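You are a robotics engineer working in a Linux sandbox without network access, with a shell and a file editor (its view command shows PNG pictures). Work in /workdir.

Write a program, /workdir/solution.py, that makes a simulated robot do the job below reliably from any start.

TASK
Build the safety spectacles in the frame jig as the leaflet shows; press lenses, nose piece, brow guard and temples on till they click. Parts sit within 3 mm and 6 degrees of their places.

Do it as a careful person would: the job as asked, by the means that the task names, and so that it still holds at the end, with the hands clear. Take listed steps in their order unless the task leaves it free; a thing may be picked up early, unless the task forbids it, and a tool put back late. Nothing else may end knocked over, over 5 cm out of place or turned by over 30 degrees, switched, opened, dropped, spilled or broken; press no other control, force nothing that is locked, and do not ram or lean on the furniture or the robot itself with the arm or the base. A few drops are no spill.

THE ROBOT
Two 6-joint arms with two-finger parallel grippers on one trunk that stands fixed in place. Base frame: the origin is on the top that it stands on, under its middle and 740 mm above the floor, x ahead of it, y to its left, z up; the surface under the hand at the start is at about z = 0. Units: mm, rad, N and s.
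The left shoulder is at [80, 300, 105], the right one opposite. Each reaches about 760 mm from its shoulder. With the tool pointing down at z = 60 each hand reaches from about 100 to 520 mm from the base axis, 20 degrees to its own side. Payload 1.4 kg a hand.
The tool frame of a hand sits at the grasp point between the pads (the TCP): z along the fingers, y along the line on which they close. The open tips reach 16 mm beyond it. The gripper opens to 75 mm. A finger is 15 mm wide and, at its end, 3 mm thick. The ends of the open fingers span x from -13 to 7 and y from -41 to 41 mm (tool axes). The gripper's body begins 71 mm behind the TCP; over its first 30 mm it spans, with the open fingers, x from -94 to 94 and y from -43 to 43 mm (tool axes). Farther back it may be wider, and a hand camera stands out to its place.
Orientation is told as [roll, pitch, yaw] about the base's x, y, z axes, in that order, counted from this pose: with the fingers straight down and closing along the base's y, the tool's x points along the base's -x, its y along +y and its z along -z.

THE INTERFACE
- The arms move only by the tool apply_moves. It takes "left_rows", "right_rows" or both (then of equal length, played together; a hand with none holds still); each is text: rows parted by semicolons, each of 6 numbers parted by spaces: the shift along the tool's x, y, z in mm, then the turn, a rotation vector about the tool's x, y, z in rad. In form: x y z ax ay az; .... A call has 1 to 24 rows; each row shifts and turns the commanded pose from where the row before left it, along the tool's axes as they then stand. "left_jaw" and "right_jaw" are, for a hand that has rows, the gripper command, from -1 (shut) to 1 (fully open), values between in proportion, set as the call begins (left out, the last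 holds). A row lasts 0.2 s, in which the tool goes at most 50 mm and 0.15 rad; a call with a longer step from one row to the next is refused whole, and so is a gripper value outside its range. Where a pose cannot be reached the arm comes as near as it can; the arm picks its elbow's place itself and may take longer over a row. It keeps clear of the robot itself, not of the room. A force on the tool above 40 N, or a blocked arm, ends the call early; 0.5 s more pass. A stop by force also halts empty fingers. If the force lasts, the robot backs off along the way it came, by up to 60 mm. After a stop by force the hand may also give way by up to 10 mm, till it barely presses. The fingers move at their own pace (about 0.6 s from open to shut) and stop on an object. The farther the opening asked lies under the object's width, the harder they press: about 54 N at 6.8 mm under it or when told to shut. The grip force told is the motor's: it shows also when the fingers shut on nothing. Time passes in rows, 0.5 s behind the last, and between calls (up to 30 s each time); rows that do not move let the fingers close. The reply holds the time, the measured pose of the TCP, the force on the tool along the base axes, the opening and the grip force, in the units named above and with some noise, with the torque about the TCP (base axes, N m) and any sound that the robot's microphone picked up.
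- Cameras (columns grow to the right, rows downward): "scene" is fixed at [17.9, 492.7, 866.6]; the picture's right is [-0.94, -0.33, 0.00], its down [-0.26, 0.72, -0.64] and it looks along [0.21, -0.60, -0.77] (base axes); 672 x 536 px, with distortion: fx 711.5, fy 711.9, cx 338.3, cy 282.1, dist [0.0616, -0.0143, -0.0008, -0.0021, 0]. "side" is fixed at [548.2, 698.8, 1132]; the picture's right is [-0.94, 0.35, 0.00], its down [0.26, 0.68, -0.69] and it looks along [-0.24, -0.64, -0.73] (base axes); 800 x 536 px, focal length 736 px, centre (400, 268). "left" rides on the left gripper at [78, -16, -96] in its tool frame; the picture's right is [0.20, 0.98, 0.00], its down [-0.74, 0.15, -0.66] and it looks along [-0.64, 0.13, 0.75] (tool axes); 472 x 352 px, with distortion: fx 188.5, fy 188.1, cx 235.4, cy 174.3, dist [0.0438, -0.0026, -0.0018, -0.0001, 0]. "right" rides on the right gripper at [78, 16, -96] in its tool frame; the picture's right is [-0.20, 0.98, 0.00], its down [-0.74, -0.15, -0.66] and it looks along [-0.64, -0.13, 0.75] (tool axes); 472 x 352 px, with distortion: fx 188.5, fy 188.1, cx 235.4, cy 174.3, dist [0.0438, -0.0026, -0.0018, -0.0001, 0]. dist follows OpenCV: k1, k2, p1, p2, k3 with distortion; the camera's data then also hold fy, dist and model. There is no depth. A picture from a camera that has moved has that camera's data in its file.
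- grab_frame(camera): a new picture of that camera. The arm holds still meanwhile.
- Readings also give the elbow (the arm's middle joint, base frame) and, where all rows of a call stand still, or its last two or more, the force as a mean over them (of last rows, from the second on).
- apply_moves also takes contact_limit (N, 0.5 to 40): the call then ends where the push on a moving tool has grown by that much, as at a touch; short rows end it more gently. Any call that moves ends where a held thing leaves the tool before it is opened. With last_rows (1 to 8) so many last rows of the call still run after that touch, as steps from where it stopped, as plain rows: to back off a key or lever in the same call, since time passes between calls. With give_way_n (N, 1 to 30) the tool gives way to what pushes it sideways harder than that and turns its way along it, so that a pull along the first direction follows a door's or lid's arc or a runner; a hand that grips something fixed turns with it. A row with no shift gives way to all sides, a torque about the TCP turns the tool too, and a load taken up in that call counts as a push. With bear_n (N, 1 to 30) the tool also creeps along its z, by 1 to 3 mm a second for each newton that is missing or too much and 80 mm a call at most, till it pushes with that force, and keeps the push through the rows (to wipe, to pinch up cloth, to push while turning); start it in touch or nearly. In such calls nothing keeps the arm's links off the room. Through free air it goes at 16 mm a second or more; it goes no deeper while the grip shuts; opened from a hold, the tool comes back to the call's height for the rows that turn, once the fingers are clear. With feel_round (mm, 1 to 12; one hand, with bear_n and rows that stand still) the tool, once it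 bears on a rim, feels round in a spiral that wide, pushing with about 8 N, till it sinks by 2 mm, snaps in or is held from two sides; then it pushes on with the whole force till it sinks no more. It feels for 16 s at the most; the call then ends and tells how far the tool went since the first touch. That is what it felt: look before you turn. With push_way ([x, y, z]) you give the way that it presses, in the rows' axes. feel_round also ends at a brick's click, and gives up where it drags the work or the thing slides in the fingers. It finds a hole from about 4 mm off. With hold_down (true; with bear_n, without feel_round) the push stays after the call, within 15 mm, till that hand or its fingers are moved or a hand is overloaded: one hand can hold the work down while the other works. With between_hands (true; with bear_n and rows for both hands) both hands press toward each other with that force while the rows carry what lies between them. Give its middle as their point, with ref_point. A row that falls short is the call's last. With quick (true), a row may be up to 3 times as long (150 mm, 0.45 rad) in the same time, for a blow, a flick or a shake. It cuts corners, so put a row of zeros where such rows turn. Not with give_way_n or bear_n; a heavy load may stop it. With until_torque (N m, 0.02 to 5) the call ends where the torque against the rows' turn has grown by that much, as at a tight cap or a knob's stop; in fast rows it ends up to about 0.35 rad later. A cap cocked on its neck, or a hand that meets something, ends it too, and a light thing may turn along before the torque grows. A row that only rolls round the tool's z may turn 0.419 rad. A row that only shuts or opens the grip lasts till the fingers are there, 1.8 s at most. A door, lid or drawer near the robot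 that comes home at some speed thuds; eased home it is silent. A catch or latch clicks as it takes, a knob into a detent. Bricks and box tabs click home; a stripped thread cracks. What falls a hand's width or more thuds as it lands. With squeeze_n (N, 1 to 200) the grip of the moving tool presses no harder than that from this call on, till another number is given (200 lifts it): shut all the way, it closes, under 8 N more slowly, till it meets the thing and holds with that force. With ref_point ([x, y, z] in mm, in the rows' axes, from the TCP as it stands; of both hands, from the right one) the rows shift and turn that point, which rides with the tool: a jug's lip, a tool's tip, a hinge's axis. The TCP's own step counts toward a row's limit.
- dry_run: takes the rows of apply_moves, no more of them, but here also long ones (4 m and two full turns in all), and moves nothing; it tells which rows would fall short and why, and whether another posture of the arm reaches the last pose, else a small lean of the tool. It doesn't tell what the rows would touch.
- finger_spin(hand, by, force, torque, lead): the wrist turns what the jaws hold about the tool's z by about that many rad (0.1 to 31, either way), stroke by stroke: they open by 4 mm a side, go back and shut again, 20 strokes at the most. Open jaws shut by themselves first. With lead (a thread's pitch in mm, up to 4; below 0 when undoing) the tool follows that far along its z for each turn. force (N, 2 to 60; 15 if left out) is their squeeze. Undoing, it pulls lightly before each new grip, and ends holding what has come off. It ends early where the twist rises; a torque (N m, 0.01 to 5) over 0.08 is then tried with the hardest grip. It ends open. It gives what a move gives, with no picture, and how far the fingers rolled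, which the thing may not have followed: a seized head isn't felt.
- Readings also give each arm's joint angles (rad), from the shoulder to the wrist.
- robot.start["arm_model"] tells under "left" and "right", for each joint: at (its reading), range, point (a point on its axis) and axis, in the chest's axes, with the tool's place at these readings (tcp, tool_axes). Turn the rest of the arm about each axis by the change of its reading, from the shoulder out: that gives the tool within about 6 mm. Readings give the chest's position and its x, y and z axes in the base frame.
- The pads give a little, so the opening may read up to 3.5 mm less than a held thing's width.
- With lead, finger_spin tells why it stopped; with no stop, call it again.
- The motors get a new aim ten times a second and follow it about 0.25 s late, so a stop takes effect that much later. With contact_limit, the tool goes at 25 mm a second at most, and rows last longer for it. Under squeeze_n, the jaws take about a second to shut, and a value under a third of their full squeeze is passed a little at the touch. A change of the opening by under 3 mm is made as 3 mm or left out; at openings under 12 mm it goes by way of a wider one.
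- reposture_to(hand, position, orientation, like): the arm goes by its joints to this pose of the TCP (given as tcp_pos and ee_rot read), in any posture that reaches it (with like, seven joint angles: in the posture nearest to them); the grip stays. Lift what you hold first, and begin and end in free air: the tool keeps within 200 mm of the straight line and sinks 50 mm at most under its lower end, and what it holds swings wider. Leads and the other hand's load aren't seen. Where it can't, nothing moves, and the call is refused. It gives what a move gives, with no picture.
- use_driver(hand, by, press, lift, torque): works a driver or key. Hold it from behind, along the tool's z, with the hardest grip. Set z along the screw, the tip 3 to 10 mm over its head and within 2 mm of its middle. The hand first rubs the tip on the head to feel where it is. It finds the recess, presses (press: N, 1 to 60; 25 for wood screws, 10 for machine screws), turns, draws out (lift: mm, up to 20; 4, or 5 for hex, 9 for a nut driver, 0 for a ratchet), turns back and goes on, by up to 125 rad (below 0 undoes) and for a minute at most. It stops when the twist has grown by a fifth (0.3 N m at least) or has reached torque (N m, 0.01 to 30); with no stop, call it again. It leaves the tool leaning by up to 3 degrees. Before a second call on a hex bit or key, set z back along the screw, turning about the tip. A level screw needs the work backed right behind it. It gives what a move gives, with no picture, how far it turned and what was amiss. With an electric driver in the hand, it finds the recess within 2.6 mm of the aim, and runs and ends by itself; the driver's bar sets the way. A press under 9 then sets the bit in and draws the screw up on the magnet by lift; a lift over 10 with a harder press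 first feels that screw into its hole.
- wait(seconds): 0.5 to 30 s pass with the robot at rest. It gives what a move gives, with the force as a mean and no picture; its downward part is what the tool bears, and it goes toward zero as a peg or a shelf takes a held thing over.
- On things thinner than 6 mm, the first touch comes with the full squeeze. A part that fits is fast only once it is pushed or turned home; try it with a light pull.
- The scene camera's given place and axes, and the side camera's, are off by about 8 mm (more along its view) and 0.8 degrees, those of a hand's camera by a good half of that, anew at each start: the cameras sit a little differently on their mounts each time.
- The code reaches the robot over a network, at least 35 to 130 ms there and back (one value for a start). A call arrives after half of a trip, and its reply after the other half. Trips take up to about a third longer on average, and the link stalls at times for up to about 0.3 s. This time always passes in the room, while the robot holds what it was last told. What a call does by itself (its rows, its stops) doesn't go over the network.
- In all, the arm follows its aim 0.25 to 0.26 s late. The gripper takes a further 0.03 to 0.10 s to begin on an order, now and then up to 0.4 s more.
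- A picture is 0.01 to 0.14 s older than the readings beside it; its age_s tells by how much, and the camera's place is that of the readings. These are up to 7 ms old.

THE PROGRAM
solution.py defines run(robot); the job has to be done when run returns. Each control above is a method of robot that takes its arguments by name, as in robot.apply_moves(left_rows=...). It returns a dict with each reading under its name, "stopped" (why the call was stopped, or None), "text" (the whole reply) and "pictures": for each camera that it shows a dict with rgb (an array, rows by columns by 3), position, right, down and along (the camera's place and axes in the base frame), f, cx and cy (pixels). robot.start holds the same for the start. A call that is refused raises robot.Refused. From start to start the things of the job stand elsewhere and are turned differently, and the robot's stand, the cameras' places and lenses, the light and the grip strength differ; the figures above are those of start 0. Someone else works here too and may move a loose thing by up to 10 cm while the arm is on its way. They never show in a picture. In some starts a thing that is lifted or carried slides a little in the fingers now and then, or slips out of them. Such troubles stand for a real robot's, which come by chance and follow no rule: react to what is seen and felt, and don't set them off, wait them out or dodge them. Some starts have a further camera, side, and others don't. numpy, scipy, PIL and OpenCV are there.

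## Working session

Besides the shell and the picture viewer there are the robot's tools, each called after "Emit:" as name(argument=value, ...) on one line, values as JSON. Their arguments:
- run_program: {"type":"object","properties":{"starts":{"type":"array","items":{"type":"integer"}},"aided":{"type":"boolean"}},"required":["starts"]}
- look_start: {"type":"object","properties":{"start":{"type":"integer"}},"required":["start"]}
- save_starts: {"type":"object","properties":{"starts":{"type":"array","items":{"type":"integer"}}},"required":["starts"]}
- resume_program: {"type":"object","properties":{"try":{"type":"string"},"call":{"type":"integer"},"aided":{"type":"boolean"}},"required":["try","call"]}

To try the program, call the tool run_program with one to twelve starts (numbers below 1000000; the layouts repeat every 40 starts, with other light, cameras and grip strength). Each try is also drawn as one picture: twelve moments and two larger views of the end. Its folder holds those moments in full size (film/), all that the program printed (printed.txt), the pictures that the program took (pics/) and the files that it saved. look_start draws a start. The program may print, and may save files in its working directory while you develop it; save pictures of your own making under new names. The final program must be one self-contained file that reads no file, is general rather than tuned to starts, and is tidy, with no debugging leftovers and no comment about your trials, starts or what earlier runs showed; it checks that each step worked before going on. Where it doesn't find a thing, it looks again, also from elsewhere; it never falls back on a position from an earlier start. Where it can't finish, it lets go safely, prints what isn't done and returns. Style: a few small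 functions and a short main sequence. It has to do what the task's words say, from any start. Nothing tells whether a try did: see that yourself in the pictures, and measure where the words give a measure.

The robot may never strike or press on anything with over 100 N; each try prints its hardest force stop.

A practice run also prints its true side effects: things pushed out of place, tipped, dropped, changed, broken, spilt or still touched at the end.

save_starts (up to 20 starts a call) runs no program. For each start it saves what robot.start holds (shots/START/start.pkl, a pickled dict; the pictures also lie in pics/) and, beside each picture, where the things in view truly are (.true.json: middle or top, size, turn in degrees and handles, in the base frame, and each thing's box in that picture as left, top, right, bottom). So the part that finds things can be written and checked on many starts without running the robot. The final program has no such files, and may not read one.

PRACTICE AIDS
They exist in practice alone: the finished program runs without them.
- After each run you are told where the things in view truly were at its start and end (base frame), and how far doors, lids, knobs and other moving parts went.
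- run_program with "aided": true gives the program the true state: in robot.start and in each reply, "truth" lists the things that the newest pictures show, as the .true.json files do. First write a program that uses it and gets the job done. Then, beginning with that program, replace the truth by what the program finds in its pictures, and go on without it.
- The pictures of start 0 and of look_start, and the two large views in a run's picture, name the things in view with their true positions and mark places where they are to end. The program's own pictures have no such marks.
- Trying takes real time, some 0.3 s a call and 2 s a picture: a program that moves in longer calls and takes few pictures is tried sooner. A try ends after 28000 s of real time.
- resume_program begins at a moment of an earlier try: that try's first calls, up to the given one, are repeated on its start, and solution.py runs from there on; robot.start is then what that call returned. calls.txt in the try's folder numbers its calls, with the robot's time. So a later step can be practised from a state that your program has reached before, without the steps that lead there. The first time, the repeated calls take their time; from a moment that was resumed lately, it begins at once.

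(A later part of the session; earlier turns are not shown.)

```bash
cd /workdir; wc -l src/*.py
```

```text
    77 src/a_geo.py
   151 src/b_shapes.py
   273 src/c_vision.py
   305 src/d_arm.py
   278 src/e_bench.py
   443 src/f_look.py
   690 src/g_job.py
  2217 total
```

```bash
cd /workdir; cat src/g_job.py
```

```text
# ---------------------------------------------------------------- taking parts

def usable(bench, arm, part, place, grips, lift, slack):
    """The cost of each grip in which the arm can hold the part at a place and lift it; inf where it can't."""
    costs, widths = np.full(len(grips), np.inf), np.array([grip.width for grip in grips])
    tools = place @ np.array([grip.tool @ grip.skew for grip in grips]).reshape(-1, 4, 4)
    steep = np.flatnonzero(tools[:, 2, 2] < -0.3)
    if len(steep):
        (low, spare), (high, high_spare) = arm.solve(tools[steep]), arm.solve(shift(z=lift) @ tools[steep])
        spare = np.minimum(spare, high_spare)
        for width in set(widths[steep][spare > 0.05]):
            alike = (widths[steep] == width) & (spare > 0.05)
            way, other = np.linspace(low[alike], high[alike], 3).reshape(-1, 6), bench.parked(arm.other)
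            clear = np.minimum(bench.room(arm, way, width + slack, part, other).reshape(3, -1).min(0),
                               bench.room(arm, low[alike], width + 2, part, other) + 0.5)
            costs[steep[alike]] = np.where(clear > 0.5, 0.1 / spare[alike] + 5 / clear, np.inf)
    return costs + [grip.cost for grip in grips] + 5 * np.arccos(np.clip(-tools[:, 2, 2], -1, 1))


def seat_costs(bench, part, grips):
    place = bench.frame @ part.seat @ shift(z=min(part.entry, 2))
    costs, fine = np.full(len(grips), np.inf), [k for k, grip in enumerate(grips) if grip.cost < ROUGH]
    squared = [grips[k]._replace(skew=np.eye(4)) for k in fine]
    costs[fine] = usable(bench, bench.right, part, place, squared, part.entry + 14, 4)
    return costs


def table_costs(bench, part, place, grips):
    return usable(bench, bench.right, part, place, grips, 25, 10)


def widest(bench, arm, tool, width, part, need, stray=0):
    """The widest opening about a part that leaves the room needed, also if the hand strays by a share of the slack.

    Nothing may lie between the fingers and the part. After picks that failed, the opening is kept narrower.
    """
    for slack in (40, 28, 18, 12)[np.clip(part.misses - 1, 0, 2):]:
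        angles = arm.solve([shift(*step * [1, 1, 0]) @ tool for step in around(stray * slack)])[0]
        sweep = [bench.room(arm, angles[:1], width + each, part)[0] for each in range(12, slack, 7)]
        if bench.room(arm, angles, width + slack, part).min() > need and min(sweep, default=1) > 0:
            return width + slack
    return width + 8


def close_on(arm, part, place, grip):
    held = inv(arm.tool()) @ place
    arm.jaws(0, part.squeeze)
    print("  closed", arm.robot.n, arm.side, arm.opening(), "miss", fmt(inv(held), grip.tool))  #D
    if not 0.4 * grip.width < arm.opening() < grip.width + 3:
        arm.jaws(grip.width + 14)
        arm.glide(arm.tool() @ shift(z=-25))
        raise Trouble(f"the fingers missed the {part.name}")
    squared = slid(held, -gap(held @ grip.tool @ TIPS, TIPS) * [0, 1, 0, 1, 0, 1])
    arm.load, arm.grip, arm.held, part.tried = part, Grip(grip.tool, arm.opening(), grip.cost), squared, []


def look_again(bench, part, depth):
    """Corrects a part's place from where the right hand is; its height is known within depth."""
    view, doubts = bench.right.look(), doubt([3, 3, depth], [0.7, 0.7, 2])
    fit = refit(bench, view, part, part.place, doubts)
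    if fit.qualities.max() < 0.5:
        fit = max(fit, refit(bench, view, part, part.place, doubts * [2, 2, 1, 1, 1, 1], 7), key=lambda fit: fit.score)
    if fit.qualities.max() < 0.3 or apart(fit.place, part.place)[0] > 13:
        raise Trouble(f"the {part.name} is not where it was")
    part.place = fit.place


def feel_top(arm, part, tool):
    """Corrects the height of a flat part by touching its top with the shut fingertips."""
    top, tip, opening = carry(part.place, UP * part.crown / 2) + UP * part.crown / 2, lowest_tip(tool), arm.opening()
    aside = ((tool @ tip)[:3, 3] - top) * [1, 1, 0]
    top += aside * min(1, 6 / norm(aside)) * (part.shape is not NOSE)  # a lens pressed farther out would tip over
    arm.jaws(0)
    arm.glide(arm.tool(arm.hover(shift(*top - (tool @ tip)[:3, 3]) @ tool, tip, 8)))
    found = arm.feel(tip, top[2] + 1, top[2] - 8)
    rise = arm.level(tip) + FLEX + 1.5 * (part.shape is NOSE) - top[2]  # the nose piece is soft
    print("  top", arm.robot.n, found, round(rise, 2))  #D
    arm.land(tip, top[2] + rise + 10)
    arm.jaws(opening)
    if not found:
        raise Trouble(f"the {part.name} is not to be felt")
    part.place = shift(z=rise) @ part.place


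def pick(bench, part, grip):
    """Takes a part up from where it lies. At one that has fallen, the fingertips feel their way down."""
    arm, tool, part.misses = bench.right, grip.tool @ grip.skew, part.misses + 1
    flat_top = part.crown and part.shape is not GUARD and abs(part.place[2, 2]) > 0.98
    print("  pick", part.name, (tool @ TIPS)[:3, 3], "z", (part.place @ tool)[:3, 2], "y", (part.place @ tool)[:3, 1], round(grip.width, 1))  #D
    bench.open(arm, widest(bench, arm, part.place @ tool, grip.width, part, 0.3, 0.25))
    bench.travel(arm, arm.hover(part.place @ tool, TIPS, 25))
    look_again(bench, part, 1)
    if flat_top:
        feel_top(arm, part, part.place @ tool)
    arm.nudge(arm.hover(part.place @ tool, TIPS, 11))
    look_again(bench, part, 0.1 if flat_top else 1)
    tips = part.place @ tool @ TIPS
    arm.line_up(TIPS, tips, 0.7)
    if part.handled and part.shape not in (NOSE, GUARD) and not flat_top:
        arm.feel(TIPS, tips[2, 3], tips[2, 3] - 2)
    else:
        arm.settle(TIPS, (part.place @ grip.tool @ TIPS)[2, 3])
    if arm.level(TIPS) > tips[2, 3] + 3.5:
        raise Trouble(f"the hand is held up over the {part.name}")
    place, part.handled = part.place, True
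    close_on(arm, part, place, grip)
    part.place, part.misses, part.jammed = None, 0, False
    if snapped_in(bench, part, place):
        return withdraw(bench, part)
    arm.rise(25)


def let_go(bench, arm):
    part, arm.load, width = arm.load, None, arm.opening()
    opening = min(widest(bench, arm, arm.tool(), width, part, 3), 75)
    arm.jaws(opening)
    if arm.opening() < opening - 1.2:  # the fingers are wedged between things and would lift them
        arm.jaws(max(arm.opening() - 3.2, width + 1))


def put_down(bench, arm, place):
    part = arm.load
    bench.travel(arm, arm.reach(shift(z=25) @ place @ inv(arm.held)))
    arm.glide(arm.tool(arm.hover(place @ inv(arm.held), arm.held, 8)))
    arm.feel(arm.held, place[2, 3], place[2, 3] - 10)
    part.place, part.last_at = part.settled(arm.tool() @ arm.held), place[:3, 3] * [1, 1, 0]
    let_go(bench, arm)
    arm.rise(25)


def free_places(bench, arm, part, rest):
    """Poses of a part, in a rest, on free table before an arm."""
    base, dice = np.r_[arm.pivots[0, :2], 0], bench.dice
    blocks = [box for box in bench.blocks(part) if box[1][:2].min() < 1000]
    for _ in range(300):
        point = base + carry(turn(z=dice.uniform(-50, 75) * -np.sign(base[1])), (dice.uniform(200, 400), 0, 0))
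        place = shift(*point) @ turn(z=dice.uniform(0, 360)) @ rest
        if clearance(blocks, carry(place, part.shape.points[::10])) > 30:
            yield place


def set_aside(bench, arm):
    """Sets a hand's load down on free table, with the fingers over it; if possible before the right arm."""
    part, grip = arm.load, arm.grip._replace(tool=inv(arm.held))
    rest = DOWN @ arm.held
    rest = shift(z=-min(carry(rest, part.shape.points)[:, 2].min(), -18)) @ rest
    for before in (bench.right, arm):
        for place in free_places(bench, before, part, rest):
            if usable(bench, arm, part, place, [grip], 25, 10)[0] < np.inf:
                return put_down(bench, arm, place)
    raise Trouble(f"no room to set the {part.name} down")


def leaning(grip, rest):
    """A rest, leaning a little if the fingers then come more from above, so that a part drops into it; or None."""
    tool = rest @ grip.tool
    pitch = np.degrees(np.arctan2(tool[2, 0], -tool[2, 2]))
    lean = np.sign(pitch) * np.clip(abs(pitch) - 25, 0, 30 if rest[2, 2] > 0.9 else 16)
    if abs(pitch - lean) < (36 if rest[2, 2] > 0.9 else 46) and abs(tool[2, 1]) < 0.3:
        return twist(rest, np.r_[0, 0, 0, -np.radians(lean) * tool[:3, 1]])
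    return None


def stages(part, wanted):
    """The rests in which a part may be set down, each with the grips that lead on from there to a wanted one."""
    for rest in part.stages:
        yield rest, wanted
        wanted = wanted + [grip for grip in part.grips if leaning(grip, rest) is not None]


def spare_place(bench, part, grip, rest, wanted):
    """A pose on free table where the right hand can let the part drop into a rest for a wanted grip, or None."""
    options, lean = [], leaning(grip, rest)
    for place in free_places(bench, bench.right, part, rest) if lean is not None else ():
        release = on_table(part.shape, place @ inv(rest) @ lean)
        cost = table_costs(bench, part, shift(z=1) @ release, [grip])[0]
        cost += 2 * table_costs(bench, part, place, wanted).min() if cost < np.inf else 0
        options += [(cost, release)] if cost < np.inf else []
        if len(options) > 4:
            break
    return min(options, key=lambda option: option[0])[1] if options else None


MEETING = [240, -80, 130], [360, 50, 210]  # corners of the space in which parts pass from hand to hand


def passing_costs(given, grips, need):
    """The cost of passing a part from a grip to each of some others; inf unless the hands stay so many mm apart."""
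    points, radii = (np.concatenate(each) for each in zip(hand_balls(given.width), hand_balls(given.width + 12)))
    giving, rooms = (points[None], radii), np.full(len(grips), np.inf)
    tools = inv(given.tool) @ np.array([grip.tool for grip in grips]).reshape(-1, 4, 4)
    for width, (slack, back) in product({grip.width for grip in grips}, ((24, 20), (24, 0), (0, 0))):
        alike, (points, radii) = np.array([grip.width == width for grip in grips]), hand_balls(width + slack)
        room = between_bodies((carry(tools[alike] @ shift(z=-back), points), radii), giving)
        rooms[alike] = np.minimum(rooms[alike], room)
    head_on = np.clip(-tools[:, 2, 2], 0, 1)
    return np.where(rooms > need, 40 / np.maximum(rooms, need) + 3 * head_on ** 2, np.inf)


def standoff(part, grip):
    """The step back from a grip that takes the fingers clear of the part."""
    x, _, z = carry(inv(grip.tool @ TIPS), part.shape.points).T
    return shift(z=min(z[abs(x) < 25].min(initial=0) - 12, -35))


def meeting(bench, part, giver, given, grip):
    """The giver's joint angles at which the other hand can well take the part in a grip, or None."""
    taker, dice = giver.other, bench.dice
    hands = [(arm, each.tool @ back) for arm, each in ((giver, given), (taker, grip))
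             for back in (np.eye(4), standoff(part, each))]
    turns = Rotation.random(1500, random_state=dice).as_matrix()
    places = np.array([pose(axes, dice.uniform(*MEETING)) for axes in turns])
    places = places[np.argsort(-np.min([(places @ tool)[:, :3, 2] @ (np.mean(MEETING, 0) - arm.pivots[0] - 500 * UP)
                                        for arm, tool in hands], 0))[:300]]
    for enough in (0.35, 0.25, 0.2, 0.12):
        (giving, _, taking, waiting), spares = zip(*(arm.solve(places @ tool) for arm, tool in hands))
        spare = np.min([*spares, 1.6 - giving[:, 0], 1.6 - waiting[:, 0]], 0)  # swung farther, an arm is by the mast
        best = np.argsort(-spare)[:10]
        for k in best[spare[best] > enough]:
            bare = giver.body(giving[k], given.width + 12, loaded=False)
            if (bench.room(taker, [taking[k], waiting[k]], grip.width + 24, part, bare).min() > 3
                    and bench.room(giver, [giving[k]], given.width, part, bench.parked(taker))[0] > 10):
                return giving[k]
            spare[k] = 0
        places = np.array([twist(places[k], dice.normal(0, doubt(20, 14)) * share)
                           for k in np.argsort(-spare)[:10] for share in np.linspace(0, 1.2, 15)])
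        places[:, :3, 3] = np.clip(places[:, :3, 3], *MEETING)
    return None


def relays(part, wanted):
    """The grips of the left hand from which the right one can take over in a wanted grip, with the cost of that."""
    grips = [grip._replace(tool=grip.tool @ shift(z=3 * (part.shape is TEMPLE))) for grip in part.grips]
    costs = np.min([passing_costs(grip, grips, 8) for grip in wanted[::len(wanted) // 6 + 1]], 0)
    return [grip._replace(cost=grip.cost - ROUGH * (grip.cost >= ROUGH) + cost)
            for grip, cost in zip(grips, costs) if cost < np.inf]


def next_pass(bench, part, giver, given, chain, need):
    """The other hand's grip, so many mm clear of the given one, and the giver's joint angles for it; or None.

    The chain holds the grips to choose from, for each hand in its turn; the part must be able to pass through it all.
    """
    grips, *onward = chain
    costs = passing_costs(given, grips, need) + [grip.cost + bench.dice.uniform(0, 1) for grip in grips]
    options = [grips[k] for k in np.argsort(costs) if costs[k] < np.inf]
    for grip in (4 * options)[:25] if need < 8 else options[:25 if onward else 4]:
        angles = meeting(bench, part, giver, given, grip)
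        if angles is not None and (not onward or next_pass(bench, part, giver.other, grip, onward, 8)):
            return grip, angles
    return None


def passing_grip(bench, part, grips, wanted):
    """The one of some ranked grips from which the part is best passed to the left hand and back, or None."""
    onward = relays(part, wanted) if grips else []
    costs = [(passing_costs(grip, onward, 8) + [each.cost for each in onward]).min(initial=np.inf) + rank / 10
             for rank, grip in enumerate(grips[:24])]
    options = [grips[k] for k in np.argsort(costs) if costs[k] < np.inf][:8]
    return next((grip for grip in options if next_pass(bench, part, bench.right, grip, [onward, wanted], 8)), None)


def hand_over(bench, part, giver, wanted):
    taker, chain = giver.other, [wanted] if giver is bench.left else [relays(part, wanted), wanted]
    given = giver.grip._replace(tool=inv(giver.held))
    grip, angles = next_pass(bench, part, giver, given, chain, 3) or (None, None)
    if grip is None:
        raise Trouble(f"no way to pass the {part.name} from hand to hand")
    print("  pass", taker.side, (grip.tool @ TIPS)[:3, 3], "z", grip.tool[:3, 2], "x", grip.tool[:3, 0], passing_costs(giver.grip._replace(tool=inv(giver.held)), [grip], 0.1))  #D
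    bench.travel(giver, angles)
    bench.open(taker, grip.width + 24)
    bench.travel(taker, taker.reach(giver.tool() @ giver.held @ grip.tool @ standoff(part, grip)))
    for back, mm in ((14, 6), (0, 2), (0, 1.5)):
        sight_hands(bench, part, giver, mm, mm / 4)
        taker.glide(giver.tool() @ giver.held @ grip.tool @ shift(z=-back), 5)
    close_on(taker, part, giver.tool() @ giver.held, grip)
< truncated lines 279-333 >
...       return np.isfinite(table_costs(bench, part, along(way)[0], part.grips)).sum() * bench.dice.uniform(1, 2)

    inmost = min(((grip.tool @ TIPS)[:3, 3] for grip in part.grips), key=lambda spot: norm(spot - part.shape.middle))
    top = inv(part.place) @ shift(*carry(part.place, inmost) + UP)
    touches = [Grip(top @ turn(z=yaw) @ turn(x=roll, y=pitch) @ DOWN @ inv(TIPS), 0, 0)
               for yaw, roll, pitch in product(range(0, 360, 15), (-25, 0, 25), range(-45, 50, 15))]
    costs = usable(bench, bench.right, part, part.place, touches, 25, 0)
    touches = [touches[k] for k in np.argsort(costs)[:30] if costs[k] < np.inf]
    ways = [carry(turn(z=yaw), (length, 0, 0)) for yaw, length in product(range(0, 360, 30), (35, 70))] * bool(touches)
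    ways = [way for way in ways if is_free(way)]
    print("  drag options", np.isfinite(costs).sum(), len(ways))  #D
    for way in sorted(ways, key=grips_after, reverse=True):
        costs = sum(usable(bench, bench.right, part, place, touches, 25, 0) for place in along(way))
        if costs.min() < np.inf:
            return touches[np.argmin(costs)].tool, way
    return None


def drag_out(bench, part):
    """Drags a part away from where it can't be gripped."""
    arm, (touch, way) = bench.right, drag_plan(bench, part) or (None, None)
    if touch is None:
        raise Trouble(f"no way to grip the {part.name}")
    print("  drag", way, (part.place @ touch)[:3, 2])  #D
    arm.jaws(0)
    bench.travel(arm, arm.hover(part.place @ touch, TIPS, 20))
    look_again(bench, part, 1)
    arm.nudge(arm.hover(part.place @ touch, TIPS, 14))
    tips, part.handled = part.place @ touch @ TIPS, True
    arm.line_up(TIPS, tips, 1)
    arm.feel(TIPS, tips[2, 3] + 6, tips[2, 3] - 4)
    stroke = [shift(*way * share - 8 * UP) @ arm.tool() for share in np.linspace(0, 1.1, 16)]
    arm.play(arm.solve(stroke, arm.angles())[0])
    part.place = shift(*(arm.tool() @ TIPS - tips)[:2, 3]) @ part.place
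    arm.rise(25)


def snapped_in(bench, part, place):
    return bench.right.clicks > 0 and apart(place, bench.frame @ part.seat)[0] < 8


def lies_on_seat(bench, part):
    """Whether a loose part lies on its seat so that it need not be gripped; a temple is pressed home in the grip."""
    step = gap(part.place, bench.frame @ part.seat @ shift(z=2 * part.clicks))
    near = norm(step[:2]) < 2.5 and abs(step[2]) < 3.5 and norm(step[3:5]) < 0.16 and abs(step[5]) < 0.07
    return snapped_in(bench, part, part.place) or near and not (part.jammed or part.shape is TEMPLE)


def take_up(bench, part, wanted):
    """Finds a loose part and picks it up, unless it lies on its seat."""
    locate(bench, part)
    part.place = socket_down(bench, part) if part.shape is NOSE else part.place
    part.fitted, part.lost = lies_on_seat(bench, part), False
    if part.fitted:
        part.place, bench.right.grip = bench.frame @ part.seat, wanted[0]
    elif grip := first_grip(bench, part, wanted):
        pick(bench, part, grip)
    else:
        drag_out(bench, part)


def fetch(bench, part):
    """Gets the part onto its seat, or into the right hand in a grip that suits its seat."""
    right, at_seat = bench.right, seat_costs(bench, part, part.grips)
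    wanted = [part.grips[k]._replace(cost=at_seat[k]) for k in np.argsort(at_seat) if at_seat[k] < at_seat.min() + 2.5]
    for _ in range(10 * bool(wanted)):
        if part.fitted or right.load and seat_costs(bench, part, [right.grip])[0] < np.inf:
            return
        if bench.left.load:
            hand_over(bench, part, bench.left, wanted)
        elif not right.load:
            take_up(bench, part, wanted)
        elif (place := table_turn(bench, part, right.grip._replace(tool=inv(right.held)), wanted)) is not None:
            put_down(bench, right, place)
        else:
            hand_over(bench, part, right, wanted)
    raise Trouble(f"no grip on the {part.name} that suits its seat")


# ---------------------------------------------------------------- fitting parts

def offset(bench, part):
    """How far the held part is beside its seat, and how high its feet are over it."""
    local = inv(bench.frame @ part.seat) @ bench.right.tool() @ bench.right.held
    return local[:2, 3], carry(local, part.feet)[:, 2]


def likeliest(bench, part):
    """Where the way into the seat most likely is, after landings that missed it. Pictures tell least along the pads."""
    spots = np.array(list(product(np.linspace(-3.2, 3.2, 33), repeat=2)))
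    closing = (inv(bench.frame) @ bench.right.tool())[:2, 1]
    chance = (1.2 + (spots ** 2).sum(1) + 2 * (spots @ closing) ** 2) ** -2
    for miss in part.tried:
        chance *= 1 - 0.8 * np.exp(-1.5 * ((spots - miss) ** 2).sum(1))
    return spots[np.argmax(chance)]


def land_at(bench, part, aim, inward, depth=7):
    """Lowers the held part at a spot beside its seat. Tells whether something has held it up within a depth."""
    arm, clear = bench.right, UP + bench.frame[:3, :3] @ inward
    spot = part.seat @ shift(*aim, part.entry)
    height = (10 if part.crown else 7) + 6 * (apart(arm.tool() @ arm.held, bench.frame @ spot)[1] > 6)
    arm.nudge(arm.hover(bench.frame @ spot @ shift(*inward) @ inv(arm.held), arm.held, height), clear=clear)
    for within in (0.6, 0.35):
        sight_work(bench)
        goal = bench.frame @ spot
        arm.line_up(arm.held, goal, within, clear)
    held_up = arm.feel(arm.held, goal[2, 3] - 1, goal[2, 3] - depth)
    state(bench, part, f"landed {aim}")  #D
    return held_up


def sight_work(bench, touching=False):
    view = bench.right.look()
    sight_frame(bench, view)
    sight_load(bench, view, touching)


def sunk(bench, part):
    return part.entry - offset(bench, part)[1].max()


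def back_up(bench, part):
    if sunk(bench, part) > 5:
        bench.right.rise(sunk(bench, part) + 7, 4)
    else:
        bench.right.land(bench.right.held, (bench.frame @ part.seat)[2, 3] + part.entry + 8)


def feel_peg(bench, part):
    """Learns how deep a part sits in the fingers by setting it down on its short peg, well beside the hole."""
    for _ in range(2):
        held_up = land_at(bench, part, (3.5 if part.shape is NOSE else 7, 0), np.zeros(3), 11)
        sight_work(bench, held_up)
        back_up(bench, part)
        if held_up:
            return
    raise Trouble(f"the peg of the {part.name} is not to be felt")


def landings(bench, part):
    """Lowers the held part onto its peg or rim again and again, and yields whenever it has gone on."""
    arm = bench.right
    inward = np.array([-np.sign(part.seat[0, 3]), 0, 0]) * part.clicks  # away from the hinge's tongue or the shield
    above = part.seat @ shift(*8 * inward + UP * (part.entry + 18))
    bench.travel(arm, arm.reach(bench.frame @ above @ inv(arm.held)))
    if part.shape is NOSE:  # it is still squeezed out of shape
        sight_frame(bench, arm.look())
    else:
        sight_work(bench)
    if part.crown and part.sink:
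        feel_peg(bench, part)
    for _ in range(12):
        held_up = land_at(bench, part, likeliest(bench, part), inward)
        sight_work(bench, held_up and -7 < sunk(bench, part) < (part.sink or 4))
        beside, depth = offset(bench, part)[0], sunk(bench, part)
        if held_up and depth < -6:
            raise Trouble(f"the {part.name} is held up over its seat")
        if norm(beside) < 4.2 and depth > part.sink if part.sink else held_up and norm(beside) < 2 and depth > -1.5:
            yield
        elif part.sink:
            part.tried.append(beside)
        back_up(bench, part)
    raise Trouble(f"the {part.name} does not find its seat")


def press(bench, part, rider):
    """Presses harder and harder till the part clicks, and once more. Tells whether it has stayed in."""
    arm, start = bench.right, bench.right.angles()
    for force in (7, 13, 18, 22, 26, 30, 34):
        clicked = arm.clicks > 0
        arm.push(start, rider, force)
        state(bench, part, force, rider)  #D
        if clicked or (arm.tool(start) @ rider - arm.tool() @ rider)[2, 3] > 16:
            break
    arm.push(start, rider, 2)
    return arm.clicks > 0


def press_crown(bench, part):
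    """Presses a part that lies in its seat with the shut fingertips, turned as they held it."""
    arm, grip = bench.right, bench.right.grip
    tip = lowest_tip(part.place @ grip.tool)
    crown = part.seat @ pose(grip.tool[:3, :3], (0, 1.5, part.crown + 2))
    arm.jaws(0)
    above = arm.hover(bench.frame @ crown @ inv(tip), tip, 10)
    if apart(arm.tool(), arm.tool(above))[0] > 50:
        bench.travel(arm, arm.hover(bench.frame @ crown @ inv(tip), tip, 25))
    arm.glide(arm.tool(above))
    sight_frame(bench, arm.look())
    goal = bench.frame @ crown
    arm.line_up(tip, goal, 0.6)
    clicked = arm.feel(tip, goal[2, 3] + 1, goal[2, 3] - 6) and press(bench, part, tip)
    arm.rise(20)
    return clicked


def slide_down(bench, part):
    """Takes a part down the hinge's tongue. Tells whether it is home."""
    arm = bench.right
    arm.glide(bench.frame @ part.seat @ shift(z=-1) @ inv(arm.held), 2.5)
    state(bench, part, "down")  #D
    if part.clicks:
        return press(bench, part, arm.held)
    arm.feel(arm.held, arm.level(arm.held) - 2, (bench.frame @ part.seat)[2, 3] - 5)
    sight_work(bench)
    return abs(offset(bench, part)[1].max()) < 3


def square_up(bench, part):
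    """Pinches the nose piece, which has play on its peg, again and again till it stays square when it is let go."""
    arm, opening = bench.right, bench.right.opening()
    for _ in range(4):
        fit = refit(bench, arm.look(), part, part.place @ shift(z=2), doubt(1.5, [1, 1, 5]))
        if FORCE and not _: fit.quality, fit.place = 1, fit.place @ turn(z=20)  #D
        if fit.quality < 0.6 or abs(gap(fit.place, part.place)[5]) < 0.05:
            return
        arm.jaws(0, part.squeeze)
        arm.jaws(opening)


def withdraw(bench, part):
    """Lets go of a part in its seat and draws the fingers off, watching that the frame does not come along."""
    arm = bench.right
    let_go(bench, arm)
    part.place, part.fitted, start = bench.frame @ part.seat, True, arm.tool()
    if part.shape is NOSE and arm.clicks < 1:
        square_up(bench, part)
    for _ in range(3):
        with suppress(Trouble):
            arm.glide(shift(z=4) @ start @ shift(z=-18), 6)
            return sight_frame(bench, arm.look())
        arm.glide(start, 4)
        arm.glide(shift(*bench.frame[:3, 0] * np.sign((inv(bench.frame) @ start)[0, 3]) * 8) @ start, 4)
        start = arm.tool()
    raise Trouble("the frame is not in its place")


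def place_on_seat(bench, part):
    for _ in landings(bench, part):
        if part.crown or slide_down(bench, part):
            return withdraw(bench, part)


def mount(bench, part):
    """Puts a part on its seat and checks that it is home: it has clicked, or for a shield, it is seen there."""
    arm = bench.right
    fetch(bench, part)
    if arm.load:
        place_on_seat(bench, part)
    for _ in range(2):
        if part.crown and arm.clicks < 1:
            press_crown(bench, part)
    if not (arm.clicks > 0 if part.clicks else seen_home(bench, part)):
        part.fitted, part.jammed, part.last_at = False, part.clicks, part.middle() * [1, 1, 0]
        raise Trouble(f"the {part.name} is not home")
    print("FITTED", part.name, bench.robot.n)  #D


# ---------------------------------------------------------------- the job

TRIES = 8


def learn_hands(bench):
    """Lifts the hands clear and finds where their cameras sit."""
    for arm in (bench.right, bench.left):
        arm.glide(shift(z=50) @ arm.tool() @ turn(y=-12), 30)
        for _ in range(4):
            if find_eye(arm):
                break
            arm.glide(shift(x=-30, z=10) @ arm.tool() @ turn(y=-8, z=20), 30)
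    bench.park(bench.left)


def learn_right_arm(bench):
    find_frame(bench)
    calibrate(bench, bench.right, 5, 175)
    feel_eye(bench)
    calibrate(bench, bench.right, 8, 175)


def survey(bench):
    """Finds all parts, those on boards from close by, the tallest first."""
    search(bench, bench.parts[::-1])
    bench.unseen = []
    first, second = bench.parts[6:]  # the temples are alike, and the nearer one is in the way of the other
    first.place, second.place = sorted((first.place, second.place), key=lambda place: place[0, 3])
    for part in bench.parts[6:] + bench.parts[4:6] + bench.parts[1::-1]:
        locate(bench, part)


def learn_left_arm(bench):
    bench.park(bench.right)
    calibrate(bench, bench.left, 5, 230)
    bench.park(bench.left)


def back_off(bench):
    """Takes the hands off whatever they were at, first letting go of what has snapped in or hangs by an end."""
    for arm in (bench.left, bench.right):
        with suppress(Trouble):
            if arm.load and snapped_in(bench, arm.load, arm.tool() @ arm.held):
                withdraw(bench, arm.load)
            if not arm.load and arm.pinches():
                arm.jaws(arm.opening() + 14)
            if arm.tool()[2, 3] < 110:
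                arm.rise(20)
            elif not arm.load and (bench.room(arm, [arm.angles()], arm.opening())[0] < 5
                                   or apart(arm.tool(), arm.other.tool())[0] < 120):
                arm.jaws(max(arm.opening(), 35))
                arm.glide(arm.tool() @ shift(z=-35))
    with suppress(Trouble):
        if bench.frame is not None and not bench.left.load:
            bench.park(bench.left)


def clear_hands(bench):
    """Sets down whatever the hands still hold and takes them away from the work."""
    for arm in sorted((bench.left, bench.right), key=lambda arm: bool(arm.load)):
        for _ in range(3):
            with suppress(Trouble):
                if arm.load:
                    set_aside(bench, arm)
                bench.park(arm)
                break
            back_off(bench)


def insist(bench, step, *arguments):
    """Does a step. After a trouble it backs off and does it again, every third time with empty hands."""
    for attempt in range(1, TRIES + 1):
        try:
            return step(bench, *arguments)
        except Trouble as trouble:
            print(f"Trouble {bench.robot.n}: {trouble}.")  #D
            if bench.robot.n > LIMIT: raise  #D
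            print(f"Setback: {trouble}.")
            back_off(bench)
            if attempt == TRIES:
                raise
            if attempt % 3 == 0:
                clear_hands(bench)


def run(robot):
    bench = Bench(robot)
    to_do = list(bench.parts)
    with suppress(Trouble):
        for step in (learn_hands, learn_right_arm, survey, learn_left_arm):
            insist(bench, step)
        while to_do:
            checkpoint(bench, to_do[0])  #D
            bench.right.clicks = 0
            insist(bench, mount, to_do[0])
            to_do.pop(0)
    clear_hands(bench)
    print("Not done: " + ", ".join(part.name for part in to_do) if to_do else "Done: all parts are home.")
```

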